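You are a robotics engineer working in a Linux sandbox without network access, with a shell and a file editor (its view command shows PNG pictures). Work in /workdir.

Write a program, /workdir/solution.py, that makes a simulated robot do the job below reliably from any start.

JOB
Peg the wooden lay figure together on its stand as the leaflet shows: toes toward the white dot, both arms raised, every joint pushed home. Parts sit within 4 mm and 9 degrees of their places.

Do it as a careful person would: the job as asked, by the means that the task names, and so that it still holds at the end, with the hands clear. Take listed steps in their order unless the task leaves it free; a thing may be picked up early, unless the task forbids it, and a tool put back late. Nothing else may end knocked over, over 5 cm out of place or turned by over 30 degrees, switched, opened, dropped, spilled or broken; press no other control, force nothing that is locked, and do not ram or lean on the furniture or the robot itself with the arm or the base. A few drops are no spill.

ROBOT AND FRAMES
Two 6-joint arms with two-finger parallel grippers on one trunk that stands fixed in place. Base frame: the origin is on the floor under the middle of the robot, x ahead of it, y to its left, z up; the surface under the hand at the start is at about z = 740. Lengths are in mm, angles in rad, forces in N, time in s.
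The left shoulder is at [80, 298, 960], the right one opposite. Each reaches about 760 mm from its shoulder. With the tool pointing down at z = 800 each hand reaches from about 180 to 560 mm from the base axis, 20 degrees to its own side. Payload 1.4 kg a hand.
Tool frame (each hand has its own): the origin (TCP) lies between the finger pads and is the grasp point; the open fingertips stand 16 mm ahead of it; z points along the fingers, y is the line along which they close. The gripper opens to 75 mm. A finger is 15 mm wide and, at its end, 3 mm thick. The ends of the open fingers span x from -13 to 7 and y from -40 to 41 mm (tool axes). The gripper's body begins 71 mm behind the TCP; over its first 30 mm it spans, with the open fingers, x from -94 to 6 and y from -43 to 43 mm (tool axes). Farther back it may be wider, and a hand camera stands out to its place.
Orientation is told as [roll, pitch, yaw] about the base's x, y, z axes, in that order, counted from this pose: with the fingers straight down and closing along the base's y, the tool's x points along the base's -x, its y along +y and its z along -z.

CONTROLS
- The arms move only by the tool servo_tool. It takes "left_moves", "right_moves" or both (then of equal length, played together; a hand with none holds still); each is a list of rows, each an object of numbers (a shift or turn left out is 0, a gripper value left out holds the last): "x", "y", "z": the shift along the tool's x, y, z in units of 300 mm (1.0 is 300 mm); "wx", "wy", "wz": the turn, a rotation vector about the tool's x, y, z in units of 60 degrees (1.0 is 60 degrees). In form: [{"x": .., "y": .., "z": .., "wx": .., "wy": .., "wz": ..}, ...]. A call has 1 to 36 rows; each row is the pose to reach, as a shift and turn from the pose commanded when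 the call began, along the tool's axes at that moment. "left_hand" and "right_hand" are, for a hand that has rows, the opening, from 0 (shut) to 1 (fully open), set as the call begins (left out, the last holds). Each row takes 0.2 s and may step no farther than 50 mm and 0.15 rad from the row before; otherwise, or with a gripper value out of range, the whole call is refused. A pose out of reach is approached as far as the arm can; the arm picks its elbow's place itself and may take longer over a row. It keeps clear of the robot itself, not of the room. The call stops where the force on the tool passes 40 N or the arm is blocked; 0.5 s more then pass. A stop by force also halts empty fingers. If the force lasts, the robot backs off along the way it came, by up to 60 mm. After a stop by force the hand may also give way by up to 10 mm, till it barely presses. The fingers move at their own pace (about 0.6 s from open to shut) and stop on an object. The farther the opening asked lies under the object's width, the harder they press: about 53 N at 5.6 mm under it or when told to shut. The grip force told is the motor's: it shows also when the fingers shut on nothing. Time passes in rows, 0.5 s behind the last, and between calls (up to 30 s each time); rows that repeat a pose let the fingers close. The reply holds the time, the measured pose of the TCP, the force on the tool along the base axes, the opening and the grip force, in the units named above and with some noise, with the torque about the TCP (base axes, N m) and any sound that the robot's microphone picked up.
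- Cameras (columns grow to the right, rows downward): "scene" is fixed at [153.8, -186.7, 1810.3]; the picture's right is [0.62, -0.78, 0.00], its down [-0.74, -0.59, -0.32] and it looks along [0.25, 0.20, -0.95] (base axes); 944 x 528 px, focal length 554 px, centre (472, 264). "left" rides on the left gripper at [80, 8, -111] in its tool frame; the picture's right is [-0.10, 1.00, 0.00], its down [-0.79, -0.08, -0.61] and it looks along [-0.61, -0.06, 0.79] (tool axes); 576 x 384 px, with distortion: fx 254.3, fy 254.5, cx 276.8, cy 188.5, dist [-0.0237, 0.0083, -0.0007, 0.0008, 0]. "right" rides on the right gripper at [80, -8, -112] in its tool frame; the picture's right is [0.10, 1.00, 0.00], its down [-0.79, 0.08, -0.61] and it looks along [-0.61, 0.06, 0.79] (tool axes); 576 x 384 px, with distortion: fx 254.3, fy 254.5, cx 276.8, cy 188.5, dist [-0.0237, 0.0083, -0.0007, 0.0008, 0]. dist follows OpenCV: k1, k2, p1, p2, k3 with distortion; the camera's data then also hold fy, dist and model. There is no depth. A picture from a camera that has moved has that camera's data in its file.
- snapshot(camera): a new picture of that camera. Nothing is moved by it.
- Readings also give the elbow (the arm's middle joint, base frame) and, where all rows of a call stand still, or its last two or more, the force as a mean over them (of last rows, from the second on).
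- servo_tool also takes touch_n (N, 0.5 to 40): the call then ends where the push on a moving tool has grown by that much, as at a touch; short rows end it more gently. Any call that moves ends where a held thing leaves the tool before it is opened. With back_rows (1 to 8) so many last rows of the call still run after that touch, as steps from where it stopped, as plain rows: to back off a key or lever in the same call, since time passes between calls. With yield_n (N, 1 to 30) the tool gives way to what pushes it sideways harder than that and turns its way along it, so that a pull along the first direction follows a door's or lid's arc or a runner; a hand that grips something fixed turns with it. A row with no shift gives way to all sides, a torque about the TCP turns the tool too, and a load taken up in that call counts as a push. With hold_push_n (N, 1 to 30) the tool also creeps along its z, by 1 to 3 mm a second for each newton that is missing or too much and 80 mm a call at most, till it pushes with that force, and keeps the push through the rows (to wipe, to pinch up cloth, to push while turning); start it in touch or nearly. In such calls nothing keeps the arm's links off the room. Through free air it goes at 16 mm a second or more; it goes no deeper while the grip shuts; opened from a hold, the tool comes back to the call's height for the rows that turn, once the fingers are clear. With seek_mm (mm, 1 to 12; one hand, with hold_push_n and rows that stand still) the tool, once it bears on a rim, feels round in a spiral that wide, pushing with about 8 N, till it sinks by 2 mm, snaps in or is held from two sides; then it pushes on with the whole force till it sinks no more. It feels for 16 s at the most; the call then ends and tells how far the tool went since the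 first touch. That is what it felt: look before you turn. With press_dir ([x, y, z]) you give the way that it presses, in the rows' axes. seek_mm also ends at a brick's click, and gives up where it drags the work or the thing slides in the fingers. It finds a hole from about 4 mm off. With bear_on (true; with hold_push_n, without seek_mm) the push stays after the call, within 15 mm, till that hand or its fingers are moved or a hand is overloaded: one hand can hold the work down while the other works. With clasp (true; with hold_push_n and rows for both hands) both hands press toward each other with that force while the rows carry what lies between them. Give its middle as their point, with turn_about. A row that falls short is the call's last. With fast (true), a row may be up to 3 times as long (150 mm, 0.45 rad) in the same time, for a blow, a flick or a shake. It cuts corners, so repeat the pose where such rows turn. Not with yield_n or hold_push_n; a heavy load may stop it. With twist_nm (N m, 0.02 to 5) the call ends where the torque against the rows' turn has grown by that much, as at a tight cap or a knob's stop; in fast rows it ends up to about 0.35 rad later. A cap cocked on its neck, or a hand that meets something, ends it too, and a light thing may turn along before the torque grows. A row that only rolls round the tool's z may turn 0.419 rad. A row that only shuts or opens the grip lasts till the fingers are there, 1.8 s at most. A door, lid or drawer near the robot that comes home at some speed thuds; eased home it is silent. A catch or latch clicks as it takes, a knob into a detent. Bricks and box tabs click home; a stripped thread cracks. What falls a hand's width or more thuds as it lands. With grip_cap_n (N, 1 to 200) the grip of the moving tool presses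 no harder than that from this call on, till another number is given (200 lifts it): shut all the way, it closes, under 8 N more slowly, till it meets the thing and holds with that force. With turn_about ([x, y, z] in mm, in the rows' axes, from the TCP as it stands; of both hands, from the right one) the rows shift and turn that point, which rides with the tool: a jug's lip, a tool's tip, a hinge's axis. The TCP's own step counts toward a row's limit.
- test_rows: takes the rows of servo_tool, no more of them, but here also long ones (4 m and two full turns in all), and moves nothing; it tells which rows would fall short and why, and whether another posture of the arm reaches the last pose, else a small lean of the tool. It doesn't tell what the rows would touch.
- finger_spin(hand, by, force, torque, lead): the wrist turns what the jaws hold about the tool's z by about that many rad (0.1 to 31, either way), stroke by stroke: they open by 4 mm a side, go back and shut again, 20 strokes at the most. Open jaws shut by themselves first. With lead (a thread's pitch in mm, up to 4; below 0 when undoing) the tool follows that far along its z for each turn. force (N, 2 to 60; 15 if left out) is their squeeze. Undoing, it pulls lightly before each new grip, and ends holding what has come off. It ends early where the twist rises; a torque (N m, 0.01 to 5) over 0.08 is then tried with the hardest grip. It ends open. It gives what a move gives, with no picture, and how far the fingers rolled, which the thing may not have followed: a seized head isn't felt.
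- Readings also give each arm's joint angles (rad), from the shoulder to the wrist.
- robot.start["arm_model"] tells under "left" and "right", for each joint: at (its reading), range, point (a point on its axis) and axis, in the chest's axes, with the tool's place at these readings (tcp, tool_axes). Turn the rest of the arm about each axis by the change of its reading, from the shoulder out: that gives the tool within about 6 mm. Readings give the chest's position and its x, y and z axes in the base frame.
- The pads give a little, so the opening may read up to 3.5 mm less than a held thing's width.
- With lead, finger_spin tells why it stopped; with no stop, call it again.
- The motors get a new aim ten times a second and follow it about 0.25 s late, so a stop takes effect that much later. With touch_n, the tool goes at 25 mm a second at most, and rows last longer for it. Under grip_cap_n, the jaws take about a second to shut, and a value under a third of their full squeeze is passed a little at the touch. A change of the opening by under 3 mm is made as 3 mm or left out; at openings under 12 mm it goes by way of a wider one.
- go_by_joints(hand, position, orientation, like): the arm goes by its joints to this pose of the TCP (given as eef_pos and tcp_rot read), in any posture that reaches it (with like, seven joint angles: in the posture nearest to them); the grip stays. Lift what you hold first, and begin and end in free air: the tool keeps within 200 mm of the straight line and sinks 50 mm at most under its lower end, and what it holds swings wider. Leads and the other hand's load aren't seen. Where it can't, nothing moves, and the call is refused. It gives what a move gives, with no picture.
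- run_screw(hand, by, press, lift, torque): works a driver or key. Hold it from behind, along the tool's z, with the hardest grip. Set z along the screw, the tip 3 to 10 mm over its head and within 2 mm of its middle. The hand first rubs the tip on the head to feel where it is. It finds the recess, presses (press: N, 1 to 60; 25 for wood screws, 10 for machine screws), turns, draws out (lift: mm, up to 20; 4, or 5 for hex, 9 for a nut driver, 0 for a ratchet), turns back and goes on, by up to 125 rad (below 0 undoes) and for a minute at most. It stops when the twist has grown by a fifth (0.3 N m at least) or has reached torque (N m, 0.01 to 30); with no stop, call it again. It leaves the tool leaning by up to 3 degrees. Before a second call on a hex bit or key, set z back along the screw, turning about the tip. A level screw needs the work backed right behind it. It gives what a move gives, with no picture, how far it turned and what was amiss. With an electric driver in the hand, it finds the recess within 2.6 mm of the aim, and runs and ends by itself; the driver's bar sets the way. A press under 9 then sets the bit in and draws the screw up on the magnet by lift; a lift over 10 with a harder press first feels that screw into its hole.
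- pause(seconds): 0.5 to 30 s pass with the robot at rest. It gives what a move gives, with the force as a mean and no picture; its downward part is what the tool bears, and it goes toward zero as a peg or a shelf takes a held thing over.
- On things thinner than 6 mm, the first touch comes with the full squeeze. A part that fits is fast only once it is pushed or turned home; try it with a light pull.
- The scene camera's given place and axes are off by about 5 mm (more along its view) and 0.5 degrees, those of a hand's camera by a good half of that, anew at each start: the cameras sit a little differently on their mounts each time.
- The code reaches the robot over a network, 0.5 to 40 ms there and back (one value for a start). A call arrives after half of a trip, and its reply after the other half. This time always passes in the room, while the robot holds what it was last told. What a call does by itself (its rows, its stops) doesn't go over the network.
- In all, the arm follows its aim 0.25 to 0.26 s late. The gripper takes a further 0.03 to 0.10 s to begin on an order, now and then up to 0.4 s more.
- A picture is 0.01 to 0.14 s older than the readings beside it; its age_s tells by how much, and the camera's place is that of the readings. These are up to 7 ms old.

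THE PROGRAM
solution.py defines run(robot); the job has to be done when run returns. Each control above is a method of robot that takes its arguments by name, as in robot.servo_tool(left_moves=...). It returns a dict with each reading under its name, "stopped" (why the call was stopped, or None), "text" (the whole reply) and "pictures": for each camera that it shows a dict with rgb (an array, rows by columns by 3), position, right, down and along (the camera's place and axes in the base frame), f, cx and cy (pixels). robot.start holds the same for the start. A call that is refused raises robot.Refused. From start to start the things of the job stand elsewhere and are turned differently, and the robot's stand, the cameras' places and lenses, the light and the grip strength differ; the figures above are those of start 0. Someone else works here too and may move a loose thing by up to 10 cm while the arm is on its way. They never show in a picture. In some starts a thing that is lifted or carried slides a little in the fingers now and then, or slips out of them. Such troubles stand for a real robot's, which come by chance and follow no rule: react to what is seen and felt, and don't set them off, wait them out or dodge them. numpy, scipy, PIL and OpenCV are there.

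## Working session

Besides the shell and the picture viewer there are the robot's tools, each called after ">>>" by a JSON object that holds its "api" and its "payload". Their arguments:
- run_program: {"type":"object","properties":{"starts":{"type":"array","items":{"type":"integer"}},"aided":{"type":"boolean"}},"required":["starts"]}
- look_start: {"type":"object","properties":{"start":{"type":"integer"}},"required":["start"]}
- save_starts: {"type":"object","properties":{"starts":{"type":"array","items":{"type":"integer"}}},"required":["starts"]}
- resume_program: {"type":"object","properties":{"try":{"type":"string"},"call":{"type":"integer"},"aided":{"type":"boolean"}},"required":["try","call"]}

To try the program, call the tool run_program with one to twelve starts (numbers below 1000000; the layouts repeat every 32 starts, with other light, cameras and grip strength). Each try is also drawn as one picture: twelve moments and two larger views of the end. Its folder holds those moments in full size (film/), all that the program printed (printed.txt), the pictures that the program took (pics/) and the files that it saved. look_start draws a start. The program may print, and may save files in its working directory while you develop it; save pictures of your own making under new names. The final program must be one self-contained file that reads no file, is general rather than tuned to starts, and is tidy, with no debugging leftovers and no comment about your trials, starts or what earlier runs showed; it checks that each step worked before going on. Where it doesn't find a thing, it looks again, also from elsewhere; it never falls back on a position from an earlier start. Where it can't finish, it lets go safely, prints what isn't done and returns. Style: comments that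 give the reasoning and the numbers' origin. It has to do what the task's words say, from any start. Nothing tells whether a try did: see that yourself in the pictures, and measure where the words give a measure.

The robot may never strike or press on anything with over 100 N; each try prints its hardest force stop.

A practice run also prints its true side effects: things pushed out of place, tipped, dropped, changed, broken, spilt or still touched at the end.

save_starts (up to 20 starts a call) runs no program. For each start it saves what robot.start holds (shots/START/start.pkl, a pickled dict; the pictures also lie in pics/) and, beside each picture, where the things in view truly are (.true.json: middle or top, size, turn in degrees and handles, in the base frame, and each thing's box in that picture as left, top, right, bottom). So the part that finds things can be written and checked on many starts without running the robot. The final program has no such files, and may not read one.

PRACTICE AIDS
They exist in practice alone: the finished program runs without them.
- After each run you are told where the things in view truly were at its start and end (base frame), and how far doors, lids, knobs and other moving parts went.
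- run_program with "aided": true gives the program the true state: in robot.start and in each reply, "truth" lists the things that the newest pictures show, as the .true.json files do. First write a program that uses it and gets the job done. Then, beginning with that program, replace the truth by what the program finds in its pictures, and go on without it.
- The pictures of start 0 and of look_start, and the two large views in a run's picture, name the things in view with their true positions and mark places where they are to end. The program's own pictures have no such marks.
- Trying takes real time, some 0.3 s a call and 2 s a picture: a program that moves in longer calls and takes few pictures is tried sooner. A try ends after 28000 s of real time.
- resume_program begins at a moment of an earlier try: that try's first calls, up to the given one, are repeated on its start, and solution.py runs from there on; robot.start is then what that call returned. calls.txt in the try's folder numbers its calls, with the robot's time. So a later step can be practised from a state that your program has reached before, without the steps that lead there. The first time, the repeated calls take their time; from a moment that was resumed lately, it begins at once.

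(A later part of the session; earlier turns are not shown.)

```bash
cd /workdir; grep -n -A14 "FORCED LAY 50" runs/032_start39/out.txt | cut -c1-170 | grep -v "foot(" ; sed -n '/call 488/,/call 652/p' runs/032_start39/out.txt | cut -c1-170 | grep -v "foot("| head -24; echo; grep -n -B8 -A12 "^LAY" runs/032_start40/out.txt | grep -v "     e " | cut -c1-170 | head -26; echo; sed -n '/PICK foot/,+6p' runs/032_start34/out.txt | cut -c1-170 | head -24;  sed -n '/PICK torso/,+12p' runs/032_start34/out.txt | cut -c1-170 | head -24; python3 - <<'EOF'
import cv2,numpy as np
fs=['032_start39/p0449','032_start39/p0457','032_start34/p0081','032_start47/p0098']
ims=[cv2.imread('/workdir/runs/%s.jpg'%f) for f in fs];ims=[i[-220:,:660] for i in ims]
cv2.imwrite('/workdir/v/a.png',np.vstack([np.hstack(ims[:2]),np.hstack(ims[2:])]))
EOF
```

```text
175:FORCED LAY 50 [-19. 235.  69.]
176-TROUBLE the torso has left the left hand call 416 t 637 [-21. 250.  86.] [-34.   2. 293.]
177-AUDIT call 432 t 668 unseated [] loose 8
179-STOCK 4 views; wanted ['torso'] lost [] found 1 tors(54 186 t86 s0.68) call 447 t 700
180-   truth tors(54 186 21 y52 t85)
181-PICK torso left [ 54. 186.  20.] pitch 98 w 6/26 cost 7.2 call 447 t 700
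182-   sight [-2.4 -4.4  6.6  1.3 -0.2  2.4] drift [ 0.   0.2  0.  -0.   0.  -0. ] 0.76 177
183-   not taken [-2.4 -4.4  6.6  1.3 -0.2  2.4] 0.76 177
184-PICK torso left [ 60. 184.  26.] pitch 98 w 6/26 cost 7.5 call 449 t 706
185-   sight [ 3.3  1.1 -4.7  1.7 -1.3  5.8] drift [-0.  -0.1  0.1  0.   0.   0. ] 0.78 173
186-   sight [ 0.8  0.7 -2.2  1.8  1.6 -3.2] drift [-0.  -0.1  0.1  0.   0.   0. ] 0.35 188
187-   truth tors(54 186 21 y52 t85)
188-TROUBLE the fingers closed to 0.0 mm on the torso, not to 6 call 457 t 715 [ 64. 164.  95.] [-253. -376.  251.]
189-AUDIT call 472 t 744 unseated [] loose 8
STOCK 4 views; wanted ['torso'] lost [] found 1 tors(60 185 t91 s0.82) call 488 t 779
   truth tors(58 187 20 y51 t94)
PICK torso left [ 60. 185.  17.] pitch 105 w 6/26 cost 13.5 call 488 t 779
   sight [-1.  -3.3  0.6 -3.7 -0.6  0.8] drift [-0.  -0.1  0.   0.  -0.   0. ] 0.75 147
   sight [  0.1 -10.5   0.1  -5.9   0.3   5.3] drift [-0.1 -0.1 -0.   0.  -0.   0. ] 0.45 154
   truth tors(50 188 21 y51 t85)
TROUBLE the left arm does not reach call 492 t 788 [ 82. 166.  38.] [-254. -376.  252.]
STOCK 4 views; wanted ['torso'] lost [] found 0 call 509 t 825
   truth tors(50 188 21 y51 t85)
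STOCK 18 views; wanted ['torso'] lost [] found 0 call 553 t 893
   truth tors(50 188 21 y51 t85)
STOCK 18 views; wanted 9 lost [] found 8 fore(135 239 t0 s0.80) call 598 t 969
TROUBLE not to be found: torso call 598 t 969 [ 44. 255. 137.] [-138. -234.  150.]
STOCK 18 views; wanted ['torso'] lost [] found 1 tors(50 187 t86 s0.65) call 643 t 1040
   truth tors(50 188 21 y51 t85)
PICK torso left [ 50. 188.  21.] pitch 105 w 6/26 cost 17.5 call 643 t 1040
   sight [-0.3  0.8  2.5  0.7 -0.3  4.2] drift [-0.  -0.1  0.   0.   0.   0. ] 0.84 161
   sight [ 0.2  0.2 -0.2 -0.5  0.8 -0.1] drift [-0.  -0.1 -0.   0.  -0.   0. ] 0.81 167
   truth tors(50 188 21 y51 t85)
   hold change [-0.6  0.4  0.8 -0.6  0.9  0. ] 0.66
   truth tors(51 187 58 y49 t86)
   width 4.7 hold [-0.6 -0.3  0.8 -0.5  0.9  0.1] 0.66
   put down at [-215.   -0.   17.] call 652 t 1052

188-   hand over; pitch 90 call 381 t 546
189-     o [ 74.8 -20.6 207.   35.8 -37.9  14.7] 0.77
190-     o [ 0.2 -0.  -0.1 -0.  -0.2  0.1] 0.72
191-   sight [-0.  -0.1  0.4 -0.2  0.   0.1] drift [-0.9 -0.9 -1.2 -0.  -0.  -0.2] 0.51 155
192-   truth tors(-101 29 252 y-86 t34)
193-   hold change [ 0.2 -0.5  0.3 -0.2  0.1  0.1] 0.63
194-   truth tors(-100 29 252 y-86 t34)
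195-   width 4.7 6.0 hold [ 0.5 -0.   0.4 -0.3  0.   0.2] 0.63
196:LAY
197-STOCK 4 views; wanted ['torso'] lost [] found 1 tors(-224 127 t55 s0.87) call 419 t 625
198-   truth tors(-225 128 21 y-122 t55)
199-PICK torso left [-224.  128.   21.] pitch 90 w 6/26 cost 5.3 call 419 t 625
200-   sight [-0.4 -0.7 -0.3 -0.1  0.1 -1.3] drift [-0.2 -0.2  0.3  0.  -0.  -0. ] 0.85 153
201-   sight [-0.3 -0.4 -0.1  0.7  0.2 -1.1] drift [-0.2 -0.2  0.3  0.  -0.  -0. ] 0.71 201
202-   truth tors(-225 128 21 y-122 t55)
203-   hold change [-0.5 -1.1  0.1 -3.   2.   0.4] 0.63
204-   truth tors(-225 128 53 y-125 t60)
205-   width 4.7 hold [-1.3 -1.8 -0.1 -3.3  2.   0.7] 0.63
206-   SEAT 8 call 427 t 634
--
335-   SEAT 12 call 702 t 1062
339-   truth fore(52 101 28 y158 t0) foot(-14 19 36 y-90 t0) foot(-14 -19 36 y-90 t0) shin(0 19 78 y24 t0) shin(0 -19 78 y4 t0) thig(0 -19 142 y54 t0) thig(0 19 142 y31 t
340-TROUBLE the left arm does not reach call 712 t 1078 [ -7.  96. 306.] [-70. -30. 311.]
341-   hold change [-0.5  0.5 -0.4 -0.9 -0.1 -0.8] 0.76
342-   truth arm(-5 59 314 y90 t113)
343:LAY

PICK foot left [  -0. -242.   16.] pitch 52 w 6/26 cost 11.3 call 71 t 143
   sight [ 0.4  1.3  0.1 -0.1  0.2 -0.6] drift [ 0.1 -0.3 -0.1  0.  -0.   0. ] 0.95 93
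   sight [ 0.6  0.5  0.1  0.1 -0.4  0.3] drift [ 0.3 -0.5 -0.2  0.1  0.   0. ] 0.95 102
   truth foot(0 -242 16 y-21 t0)
TROUBLE the fingers closed to 0.0 mm on the foot, not to 6 call 81 t 173 [ -22. -216.   90.] [-311. -473.  252.]
STOCK 4 views; wanted ['foot'] lost [] found 1 foot(2 -239 t1 s0.88) call 93 t 201
   truth foot(9 219 16 y173 t0) foot(2 -239 16 y-15 t0)
PICK foot right [   2. -239.   16.] pitch 60 w 6/26 cost 14.4 call 93 t 201
   sight [-0.  -0.5 -0.4  0.2  0.   0.2] drift [ 0.2 -0.2 -0.3  0.   0.   0. ] 0.06 85
   not taken [-0.  -0.5 -0.4  0.2  0.   0.2] 0.06 85
STOCK 4 views; wanted ['foot'] lost [] found 1 foot(-52 -259 t1 s0.97) call 104 t 234
   truth foot(9 219 16 y173 t0) foot(-52 -260 16 y-34 t0)
PICK foot right [ -52. -260.   16.] pitch 60 w 6/26 cost 12.2 call 104 t 234
   sight [-0.4  0.1 -0.1 -0.3  1.5  0.8] drift [ 0.3  0.   0.1 -0.  -0.   0.1] 0.92 80
PICK foot left [  8. 219.  16.] pitch 0 w 18/38 cost 1.7 call 137 t 278
   sight [ 0.7  1.   0.1  3.2 -2.1 -1.9] drift [ 0.7 -0.3  0.   0.1 -0.  -0. ] 0.94 75
   sight [-0.2 -1.4 -0.2 -0.7 -0.2  0.6] drift [ 0.6 -0.2 -0.   0.1 -0.  -0. ] 0.92 93
   truth foot(9 219 16 y173 t0)
   hold change [-1.7  0.7  0.2 -2.7 -0.9  1.5] 0.90
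   truth foot(8 219 46 y175 t1)
   width 17.7 hold [ 0.1  0.6 -0.1 -2.6 -1.1  1.3] 0.90
PICK foot left [-178.  254.   16.] pitch 60 w 6/26 cost 9.6 call 152 t 309
   sight [ 0.1  0.1 -0.1 -1.  -0.1 -0.9] drift [-0.5 -0.1  0.3  0.1 -0.1  0.1] 0.93 95
   sight [ 0.3 -1.1 -0.2  0.1 -0.4 -0.2] drift [-0.6 -0.   0.3  0.1 -0.1  0.1] 0.90 101
PICK torso left [152. 331.   8.] pitch 135 w 70/75 ROUGH cost 33.3 call 515 t 752
   sight [ 2.9  0.4  2.9 -1.2  1.3  1.5] drift [ 0.1 -0.2  0.1  0.   0.  -0. ] 0.74 107
   sight [-0.4  0.9 -0.1  2.1 -0.5  2.8] drift [-0.  -0.1  0.   0.  -0.   0. ] 0.49 121
   truth tors(151 331 8 y84 t85)
TROUBLE the left arm stopped in row 4 (left hand): the held thing left the tool; the commanded pose is now the measured one call 525 t 772 [132. 331.  22.] [-13. -87. 232
   hold change [ -7.6   1.5  10.7  -6.4   6.4 -13.2] 0.95
   truth tors(160 331 30 y79 t92)
   put down at [-209.   73.   31.] call 527 t 774
   hold change [-0.8 -0.5 -0.4 -0.9  1.3 -0.2] 0.92
   truth tors(-180 89 52 y123 t107)
   sight [  7.1  12.4 -12.6  15.   -5.3   6.4] drift [-0.1  0.   0.  -0.  -0.  -0. ] 0.88 124
   truth tors(-186 82 19 y126 t85)
AUDIT call 548 t 814 unseated [] loose 9
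PICK torso left [-190.   79.   22.] pitch 90 w 6/26 cost 5.6 call 548 t 814
   sight [ 1.   5.3  5.   6.  -1.8 -0.7] drift [ 0.6  0.  -0.2 -0.1 -0.   0.2] 0.89 189
   not taken [ 1.   5.3  5.   6.  -1.8 -0.7] 0.89 189
PICK torso left [-186.   82.   20.] pitch 90 w 6/26 cost 5.6 call 550 t 817
   sight [ 0.3 -0.6 -0.4  1.4 -0.1 -0.1] drift [ 0.1 -0.7 -0.2  0.1 -0.1  0. ] 0.80 196
   sight [ 0.9  0.9  0.7  0.4 -0.3  1.7] drift [ 0.  -0.7 -0.1  0.1 -0.1  0. ] 0.66 203
   truth tors(-186 82 19 y126 t85)
   hold change [-0.6 -0.7 -2.1 -0.1 -1.3  0.1] 0.62
   truth tors(-186 82 53 y128 t85)
   width 4.6 hold [ 1.1 -0.5 -2.4 -0.1 -1.2 -0.2] 0.62
   SEAT 8 call 558 t 825
```

View /workdir/v/a.png

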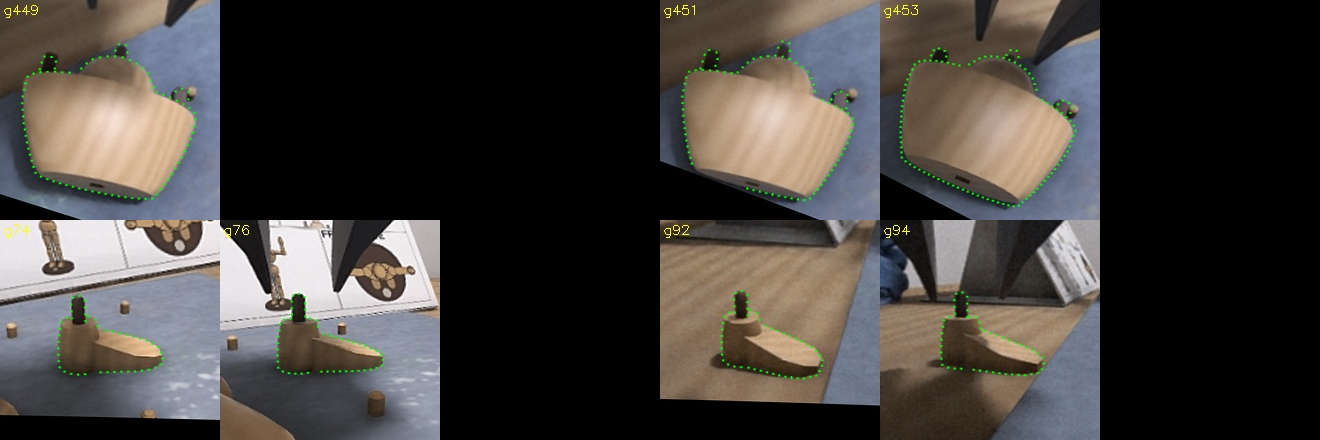

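```bash
cd /workdir; ls; wc -l src/*; cat dev/cfg.py; ls /tmp/g/ /tmp/g/* | head -80; ps aux | grep python | head
```

```text
__pycache__
dev
lay.py
pics
runs
shots
solution.py
src
start0
v
    40 src/s0_head.py
   164 src/s1_geom.py
    95 src/s2_view.py
   240 src/s3_calib.py
   192 src/s4_shapes.py
   134 src/s5_fit.py
   266 src/s5s_search.py
   411 src/s6_hand.py
   362 src/s7_plan.py
   272 src/s8_bench.py
   333 src/s9_job.py
   193 src/s9z_run.py
  2702 total
def DROP(s,part):
    d=s.__dict__.setdefault('dropped',[]);name=part.shape.name
    if name in d: return False
    d.append(name)
    if part.tilt>.5 or RNG.random()>dict(foot=.7,arm=.8,torso=.6).get(name,0): return False
    h=[x for x in s.hands if x.held is part][0];sp=s.space(h,alone=True);spots=free_spots(sp.balls,part.shape.radius+15)
    for z in (4,25,50,80,110):
        T=np.array([shift(*c,z)@turn(2,a)@r@inv(h.hold) for c in spots[:4] for a in HEADINGS for r in part.shape.rests[1:2+(name!='torso')]]);Q=h.cal.solve(T);ok=slack(Q)>.1
        ok[ok]=sp.clearance(Q[ok],h.width+10,h.load)>2
        if ok.any():
            k=RNG.choice(np.nonzero(ok)[0]);s.make_room(h,[T[k]]);s.travel(h,h.cal.solve(shift(z=25)@T[k]));h.move(T[k]);say('FORCED LAY',z,h.pose[:3,3].round())
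            h.set_opening(h.width+10);s.robot.pause(seconds=1);h.move(backed(h.pose,30),10,.3);h.set_opening(0);raise Slipped('forced')
    return False
/tmp/g/:
032_start34
032_start39
032_start40
032_start45
032_start47

/tmp/g/032_start34:
h0112.pkl
s0074.pkl
s0076.pkl
s0095.pkl
s0106.pkl
s0108.pkl
t0045.pkl
t0093.pkl
t0104.pkl

/tmp/g/032_start39:
h0051.pkl
h0085.pkl
h0088.pkl
h0103.pkl
h0149.pkl
h0151.pkl
h0175.pkl
h0202.pkl
h0237.pkl
h0273.pkl
h0302.pkl
h0350.pkl
h0381.pkl
h0411.pkl
s0045.pkl
s0047.pkl
s0079.pkl
s0081.pkl
s0093.pkl
s0096.pkl
s0098.pkl
s0142.pkl
s0144.pkl
s0156.pkl
s0169.pkl
s0171.pkl
s0195.pkl
s0197.pkl
s0230.pkl
s0232.pkl
s0266.pkl
s0268.pkl
s0296.pkl
s0298.pkl
s0343.pkl
s0345.pkl
s0375.pkl
s0377.pkl
s0405.pkl
s0407.pkl
t0043.pkl
t0069.pkl
t0166.pkl

/tmp/g/032_start40:
h0051.pkl
h0054.pkl
h0067.pkl
h0070.pkl
h0084.pkl
h0115.pkl
h0118.pkl
h0131.pkl
h0157.pkl
h0186.pkl
h0218.pkl
h0262.pkl
h0293.pkl
h0295.pkl
h0309.pkl
h0340.pkl
agent    11869  0.0  0.0   4320  2680 ?        S    13:17   0:00 grep python
```

```bash
cd /workdir; cat src/s8_bench.py
```

```text
# ---------------------------------------------------------------------------------------------
# The bench: what stands where, and getting the arms and their cameras about among it
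# ---------------------------------------------------------------------------------------------

# What the survey looks at with the left hand (the right one mirrors it): the place on the mat, the
# distance, and the turn from the arm's own direction and the dip of the line of sight in degrees.
SURVEY = (((-125, 300), 300, 0, 80), ((-125, 260), 300, 45, 58), ((35, 300), 310, 30, 60),
          ((135, 280), 310, -17, 55), ((105, 120), 310, 30, 50), ((-25, 100), 300, -30, 62),
          ((-135, 80), 300, -17, 82), ((-95, 170), 290, -45, 48), ((5, 220), 330, 0, 36))
# The pegs sit loosely, so a part on the figure may be found this far (mm, degrees) from its last place.
WOBBLE = np.array([.8, .8, .4, 1, 1, 1.5])
# The same for a loose part that is seen again, and for a part as the fingers close on a grip or pinch it.
AT_REST, IN_GRIP, PINCHED = np.array([(2, 2, 1, 2, 2, 4), (1.5, 1.5, 1.5, 4, 4, 5), (3, 3, 2, 7, 7, 14)])
PIN_BALLS = np.c_[PINS, np.full(len(PINS), 4.)]
# While a part is not accounted for, anything up to a thigh's height may stand anywhere.
ANYWHERE = np.c_[grid(np.arange(-260, 260, 80), np.arange(-440, 441, 80), [0]), np.full(84, 90.)]


def sight(hand, target, distance, heading, dip, below=19 * DEG):
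    """Tool poses whose camera sees the target below the fingers, where they hide nothing."""
    heading, dip, distance = np.broadcast_arrays(heading, dip, distance)
    tools = tool_axes(heading, 52.3 * DEG - dip + below)
    way = np.stack([np.cos(heading) * np.cos(dip), np.sin(heading) * np.cos(dip), -np.sin(dip)], -1)
    return placed(tools, target - distance[..., None] * way - tools[..., :3, :3] @ hand.cal.mount[:3, 3])


def moved(before, after):
    """Whether two sightings of a part differ by more than their errors."""
    change = gap(before, after)
    return norm(change[:3]) > 6 or norm(change[3:]) > 12


def heading_to(hand, point):
    out = point - hand.cal.root[:3, 3]
    return np.arctan2(out[1], out[0])


class Bench:
    def __init__(self, robot):
        self.robot = robot
        self.hands = left, right = [Hand(robot, name) for name in SIDE]
        left.other, right.other = right, left
        self.stand = Body(STAND, turn(2, -np.pi / 2), (2, 2, .2, .2, .2, 5))
        # The stand's pose as first found, without the tilt that noise gives it.
        self.plumb = self.stand.pose
        self.loose, self.seated, self.yielding = [], {}, False
        self.leaflet = leaflet_box(LEAFLET, 15, 110)
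        # Where parts were last seen that have since been moved or dropped.
        self.last_seen = []
        # Once a part has fallen, it may lie on the stand or lean on something.
        self.spilt = False
        # How many parts the last search has failed to find; the work goes on till one of them is due.
        self.unfound = 0

    @property
    def figure(self):
        return [self.stand] + list(self.seated.values())

    @property
    def missing(self):
        """The shapes of the parts that are neither loose in a known place, nor held, nor seated."""
        known = self.loose + list(self.seated.values()) + [hand.held for hand in self.hands if hand.held]
        return list((collections.Counter(step[0] for step in STEPS) -
                     collections.Counter(body.shape for body in known)).elements())

    def space(self, hand, without=(), alone=False):
        """The room for one arm; alone leaves out the other arm, which can be sent away."""
        balls = [body.balls for body in self.figure + self.loose if body not in without] + [PIN_BALLS]
        if len(self.missing) > self.unfound and hand.held is None:
            balls.append(ANYWHERE)
        if not alone:
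            balls.append(hand.other.bulk() + [0, 0, 0, 12])
        return Space(hand, np.concatenate(balls), self.leaflet)

    def look(self, hand, picture=None, learn=True):
        """A picture, placed by the arm's calibration and the pins in it, from which the calibration
        learns. Without learn it is placed by how far the arm has moved since the last one."""
        view, cal, other = hand.look(picture), hand.cal, hand.other
        if hand.width > 74 and len(cal.mount_fits) < 7:
            cal.learn_mount(view)
            cal.place(view)
        view.evidence = match_pins(view, 6 if len(cal.evidence) < 2 else 4) if learn else None
        if view.evidence:
            cal.learn(view.reading, view.evidence)
            cal.place(view)
            apply_evidence(view, view.evidence)
        if learn:
            hand.adopt(view)
        view.pose = hand.pose @ cal.mount
        view.own_jaws = [Body(jaw_shape(round(hand.width), False), inv(cal.mount))]
        view.other_jaws = [Body(jaw_shape(round(other.width), True), other.pose)]
        cover(view, [])
        return view

    def make_room(self, hand, tools):
        """Sends the other arm away if it stands where this one is about to work."""
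        other = hand.other
        near = Space(hand, other.bulk(), self.leaflet)
        if other.held is None and near.clearance(hand.cal.solve(np.array(tools)), 75, walls=False).min() < 30:
            self.park(other)

    def travel(self, hand, joints, opening=None):
        """Takes the arm through free air to a posture. The other arm yields if it is in the way."""
        if hand.astray:
            hand.anchor()
        other, width = hand.other, max(hand.width, opening or 0)
        ways = (Space.route, 16), (Space.route, 16), (Space.route, 10), (Space.wander, 9), (Space.route, 5)
        for k, (method, margin) in enumerate(ways[:1] * bool(hand.held) + ways):
            # If it can be done, a part is carried over the mat all the way, so that it can't fall to the floor.
            space = self.space(hand)
            space.fenced = k == 0 and bool(hand.held)
            path = method(space, hand.joints, joints, width, hand.load, margin)
            if path is not None:
                hand.drift, space.fenced = np.eye(4), False
                return hand.follow(space.paced(path, width, hand.load), opening)
            if other.held is None and not self.yielding:
                self.yielding = True
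                with contextlib.suppress(Trouble):
                    self.park(other)
                self.yielding = False
        raise NoWay(f'the {hand.name} arm finds no free way')

    def parking(self, hand):
        return hand.cal.solve(hand.from_base @ placed(tool_axes(0.35 * hand.side, 0.2), (255, 390 * hand.side, 1000)))

    def park(self, hand):
        if abs(hand.joints - self.parking(hand)).max() > 0.1:
            self.travel(hand, self.parking(hand))

    def find_board(self, hand):
        """Looks from high up, going by the robot's own frame, until two pictures have shown the pins."""
        views = [self.look(hand, self.robot.start['pictures'][hand.name])]
        for place, heading, pitch in (((330, 230, 1010), -.1, .2), ((380, 150, 1020), -.3, .3),
                                      ((300, 330, 1000), .1, .2), ((270, 130, 1000), -.4, 0),
                                      ((400, 260, 1010), 0, .1), ((260, 240, 990), -.2, 0)):
            if len(hand.cal.evidence) >= 2:
                break
            tool = placed(tool_axes(heading * hand.side, pitch), np.array(place) * [1, hand.side, 1])
            with contextlib.suppress(Trouble):
                hand.follow(subdivide([hand.joints, backward(inv(hand.base) @ tool)], 38, 0.11)[1:])
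            views.append(self.look(hand))
        if len(hand.cal.evidence) < 2:
            raise Trouble(f'the {hand.name} camera does not find the board')
        with contextlib.suppress(Trouble):
            hand.follow(subdivide([hand.joints, self.parking(hand)], 38, 0.11)[1:])
        return views

    def survey(self, hand, sense=1):
        """Pictures of one half of the table from many sides; with sense -1, from other sides."""
        views = []
        with contextlib.suppress(Trouble):
            self.park(hand.other)
        for place, distance, swing, dip in SURVEY:
            target = np.array([place[0], place[1] * hand.side, 0.])
            share, change = grid([1, .7, .4, 0], [0, 8, -8, 16, -16]).T
            heading = heading_to(hand, target) + share * swing * sense * hand.side * DEG
            joints = hand.cal.solve(sight(hand, target, distance, heading, (dip + change) * DEG))
            fine = (slack(joints) > 0.06) & (self.space(hand).clearance(joints, 75) > 15)
            if fine.any():
                with contextlib.suppress(Trouble):
                    self.travel(hand, joints[fine.argmax()], 75)
                    views.append(self.look(hand))
        return views

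    def inspect(self, point, count, distances=(220, 260, 300, 360), dips=(30, 42, 55, 68, 80)):
        """Pictures of one place, each from as near as may be and from a new side."""
        options, views = [], []
        for hand in self.hands:
            swing, dip, distance = grid(np.arange(-75, 76, 15), dips, distances).T
            tools = sight(hand, point, distance, heading_to(hand, point) + swing * DEG, dip * DEG)
            joints, space = hand.cal.solve(tools), self.space(hand, alone=True)
            fine = slack(joints) > 0.08
            fine[fine] = space.clearance(joints[fine], 75) > 16
            things = np.concatenate([body.balls for body in self.figure + self.loose])
            things = things[norm(things[:, :3] - point) > 60]
            for q, tool in zip(joints[fine], tools[fine]):
                eye = (tool @ hand.cal.mount)[:3, 3]
                if (cdist(np.linspace(point, eye, 25), things[:, :3]) > things[:, 3] + 6).all():
                    options.append((hand, q, tool, unit(eye - point), norm(eye - point)))

        def worth(option):
            hand, joints, _, side, distance = option
            novelty = min([norm(side - unit(view.pose[:3, 3] - point)) for view in views] + [0.9])
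            return novelty / distance / (1 + 0.1 * norm(joints - hand.joints))

        for _ in range(count + 3):
            if options and len(views) < count:
                hand, joints, tool, *_ = options.pop(np.argmax([worth(option) for option in options]))
                with contextlib.suppress(Trouble):
                    self.make_room(hand, [tool])
                    self.travel(hand, joints, 75)
                    views.append(self.look(hand))
        return views

    def open_spots(self, views):
        """The likely spots, without those on the leaflet and on the stand's blocks, which look like parts."""
        spots, (frame, low, high) = likely_spots(views), self.leaflet
        out = norm(spots[:, :2])
        free = (out > STAND_TIERS[1][0] + 2) | (out < 56) & self.spilt
        return spots[free & (box_distance(carry(frame, spots + 15 * UP), low, high) > 4)]

    def recount(self, views):
        """Strikes off the loose parts that the pictures no longer show where they were."""
        for part in list(self.loose):
            seen = Body(part.shape, part.pose, AT_REST)
            near = nearest_views(views, part.centre, 4)
            if len(near) > 1:
                refit(seen, near, [body for body in self.figure + self.loose if body is not part])
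                if seen.points > 50 and (seen.support < THERE or moved(part.pose, seen.pose)):
                    self.loose.remove(part)
                    self.last_seen.append(part.centre)

    def take_stock(self, views):
        """Finds missing parts in the pictures. Most stand upright and are plain to see; what may be
        one of the others is looked at again from new sides before it counts."""
        if len(views) < 2:
            return
        self.recount(views)
        spots = self.open_spots(views)
        self.loose += find_parts(self.missing, views, self.figure + self.loose, spots, False, 0.72)[0]
        if not self.missing:
            return
        looked = []
        for guess in find_parts(self.missing, views, self.figure + self.loose, spots, True, 1)[1]:
            if guess.shape in self.missing and guess.support > 0.42 and len(looked) < 8 and \
                    all(norm(guess.centre - place) > 25 for place in looked):
                looked.append(guess.centre)
                close = self.inspect(guess.centre, 3)
                around = guess.centre + grid(*[np.arange(-15, 16, 3)] * 2, [0])
                around[:, 2] = ground(around)
                close += nearest_views(views, guess.centre, 2)
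                best = find_parts(self.missing, close, self.figure + self.loose, around, True, 1)[1][:1]
                self.loose += [body for body in best if body.support > 0.58]

    def search(self):
        """Looks for missing parts: first around where they were last seen, then over the whole table.
        The last round begins from nothing, in case one part has been taken for another."""
        self.unfound = 0
        while self.missing and self.last_seen:
            place = self.last_seen.pop()
            self.take_stock(self.inspect(np.r_[place[:2], 10], 4, (300, 340, 400), (32, 45, 60, 75)))
        for sense in (1, -1):
            if self.missing:
                views = [view for hand in self.hands for view in self.survey(hand, sense)]
                if sense < 0:
                    self.loose = []
                self.take_stock(views)
        self.last_seen, self.unfound = [], len(self.missing)
        if self.missing:
            raise NotFound('not to be found: ' + ', '.join(shape.name for shape in self.missing))

    def get_bearings(self):
        """Calibrates both arms on the board and finds the leaflet, the stand and the parts."""
        views = [view for hand in self.hands for view in self.find_board(hand)]
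        views += [view for hand in self.hands for view in self.survey(hand)]
        for view in views:
            view.hand.cal.place(view)
            if view.evidence:
                apply_evidence(view, view.evidence)
        self.leaflet = leaflet_box(find_leaflet(views))
        dot = find_dot(views)
        if dot is None:
            dot = find_dot(self.inspect(20 * UP, 4, (280, 320), (45, 60)))
        if dot is None:
            raise Trouble('the white dot does not show')
        self.stand.pose = turn(2, dot + np.pi / 2)
        fit([self.stand], views)
        self.stand.spread = np.array([.5, .5, .2, .2, .2, 1])
        self.plumb = placed(turn(2, gap(np.eye(4), self.stand.pose)[5] * DEG), self.stand.pose[:3, 3] * [1, 1, 0])
        self.take_stock(views)
```

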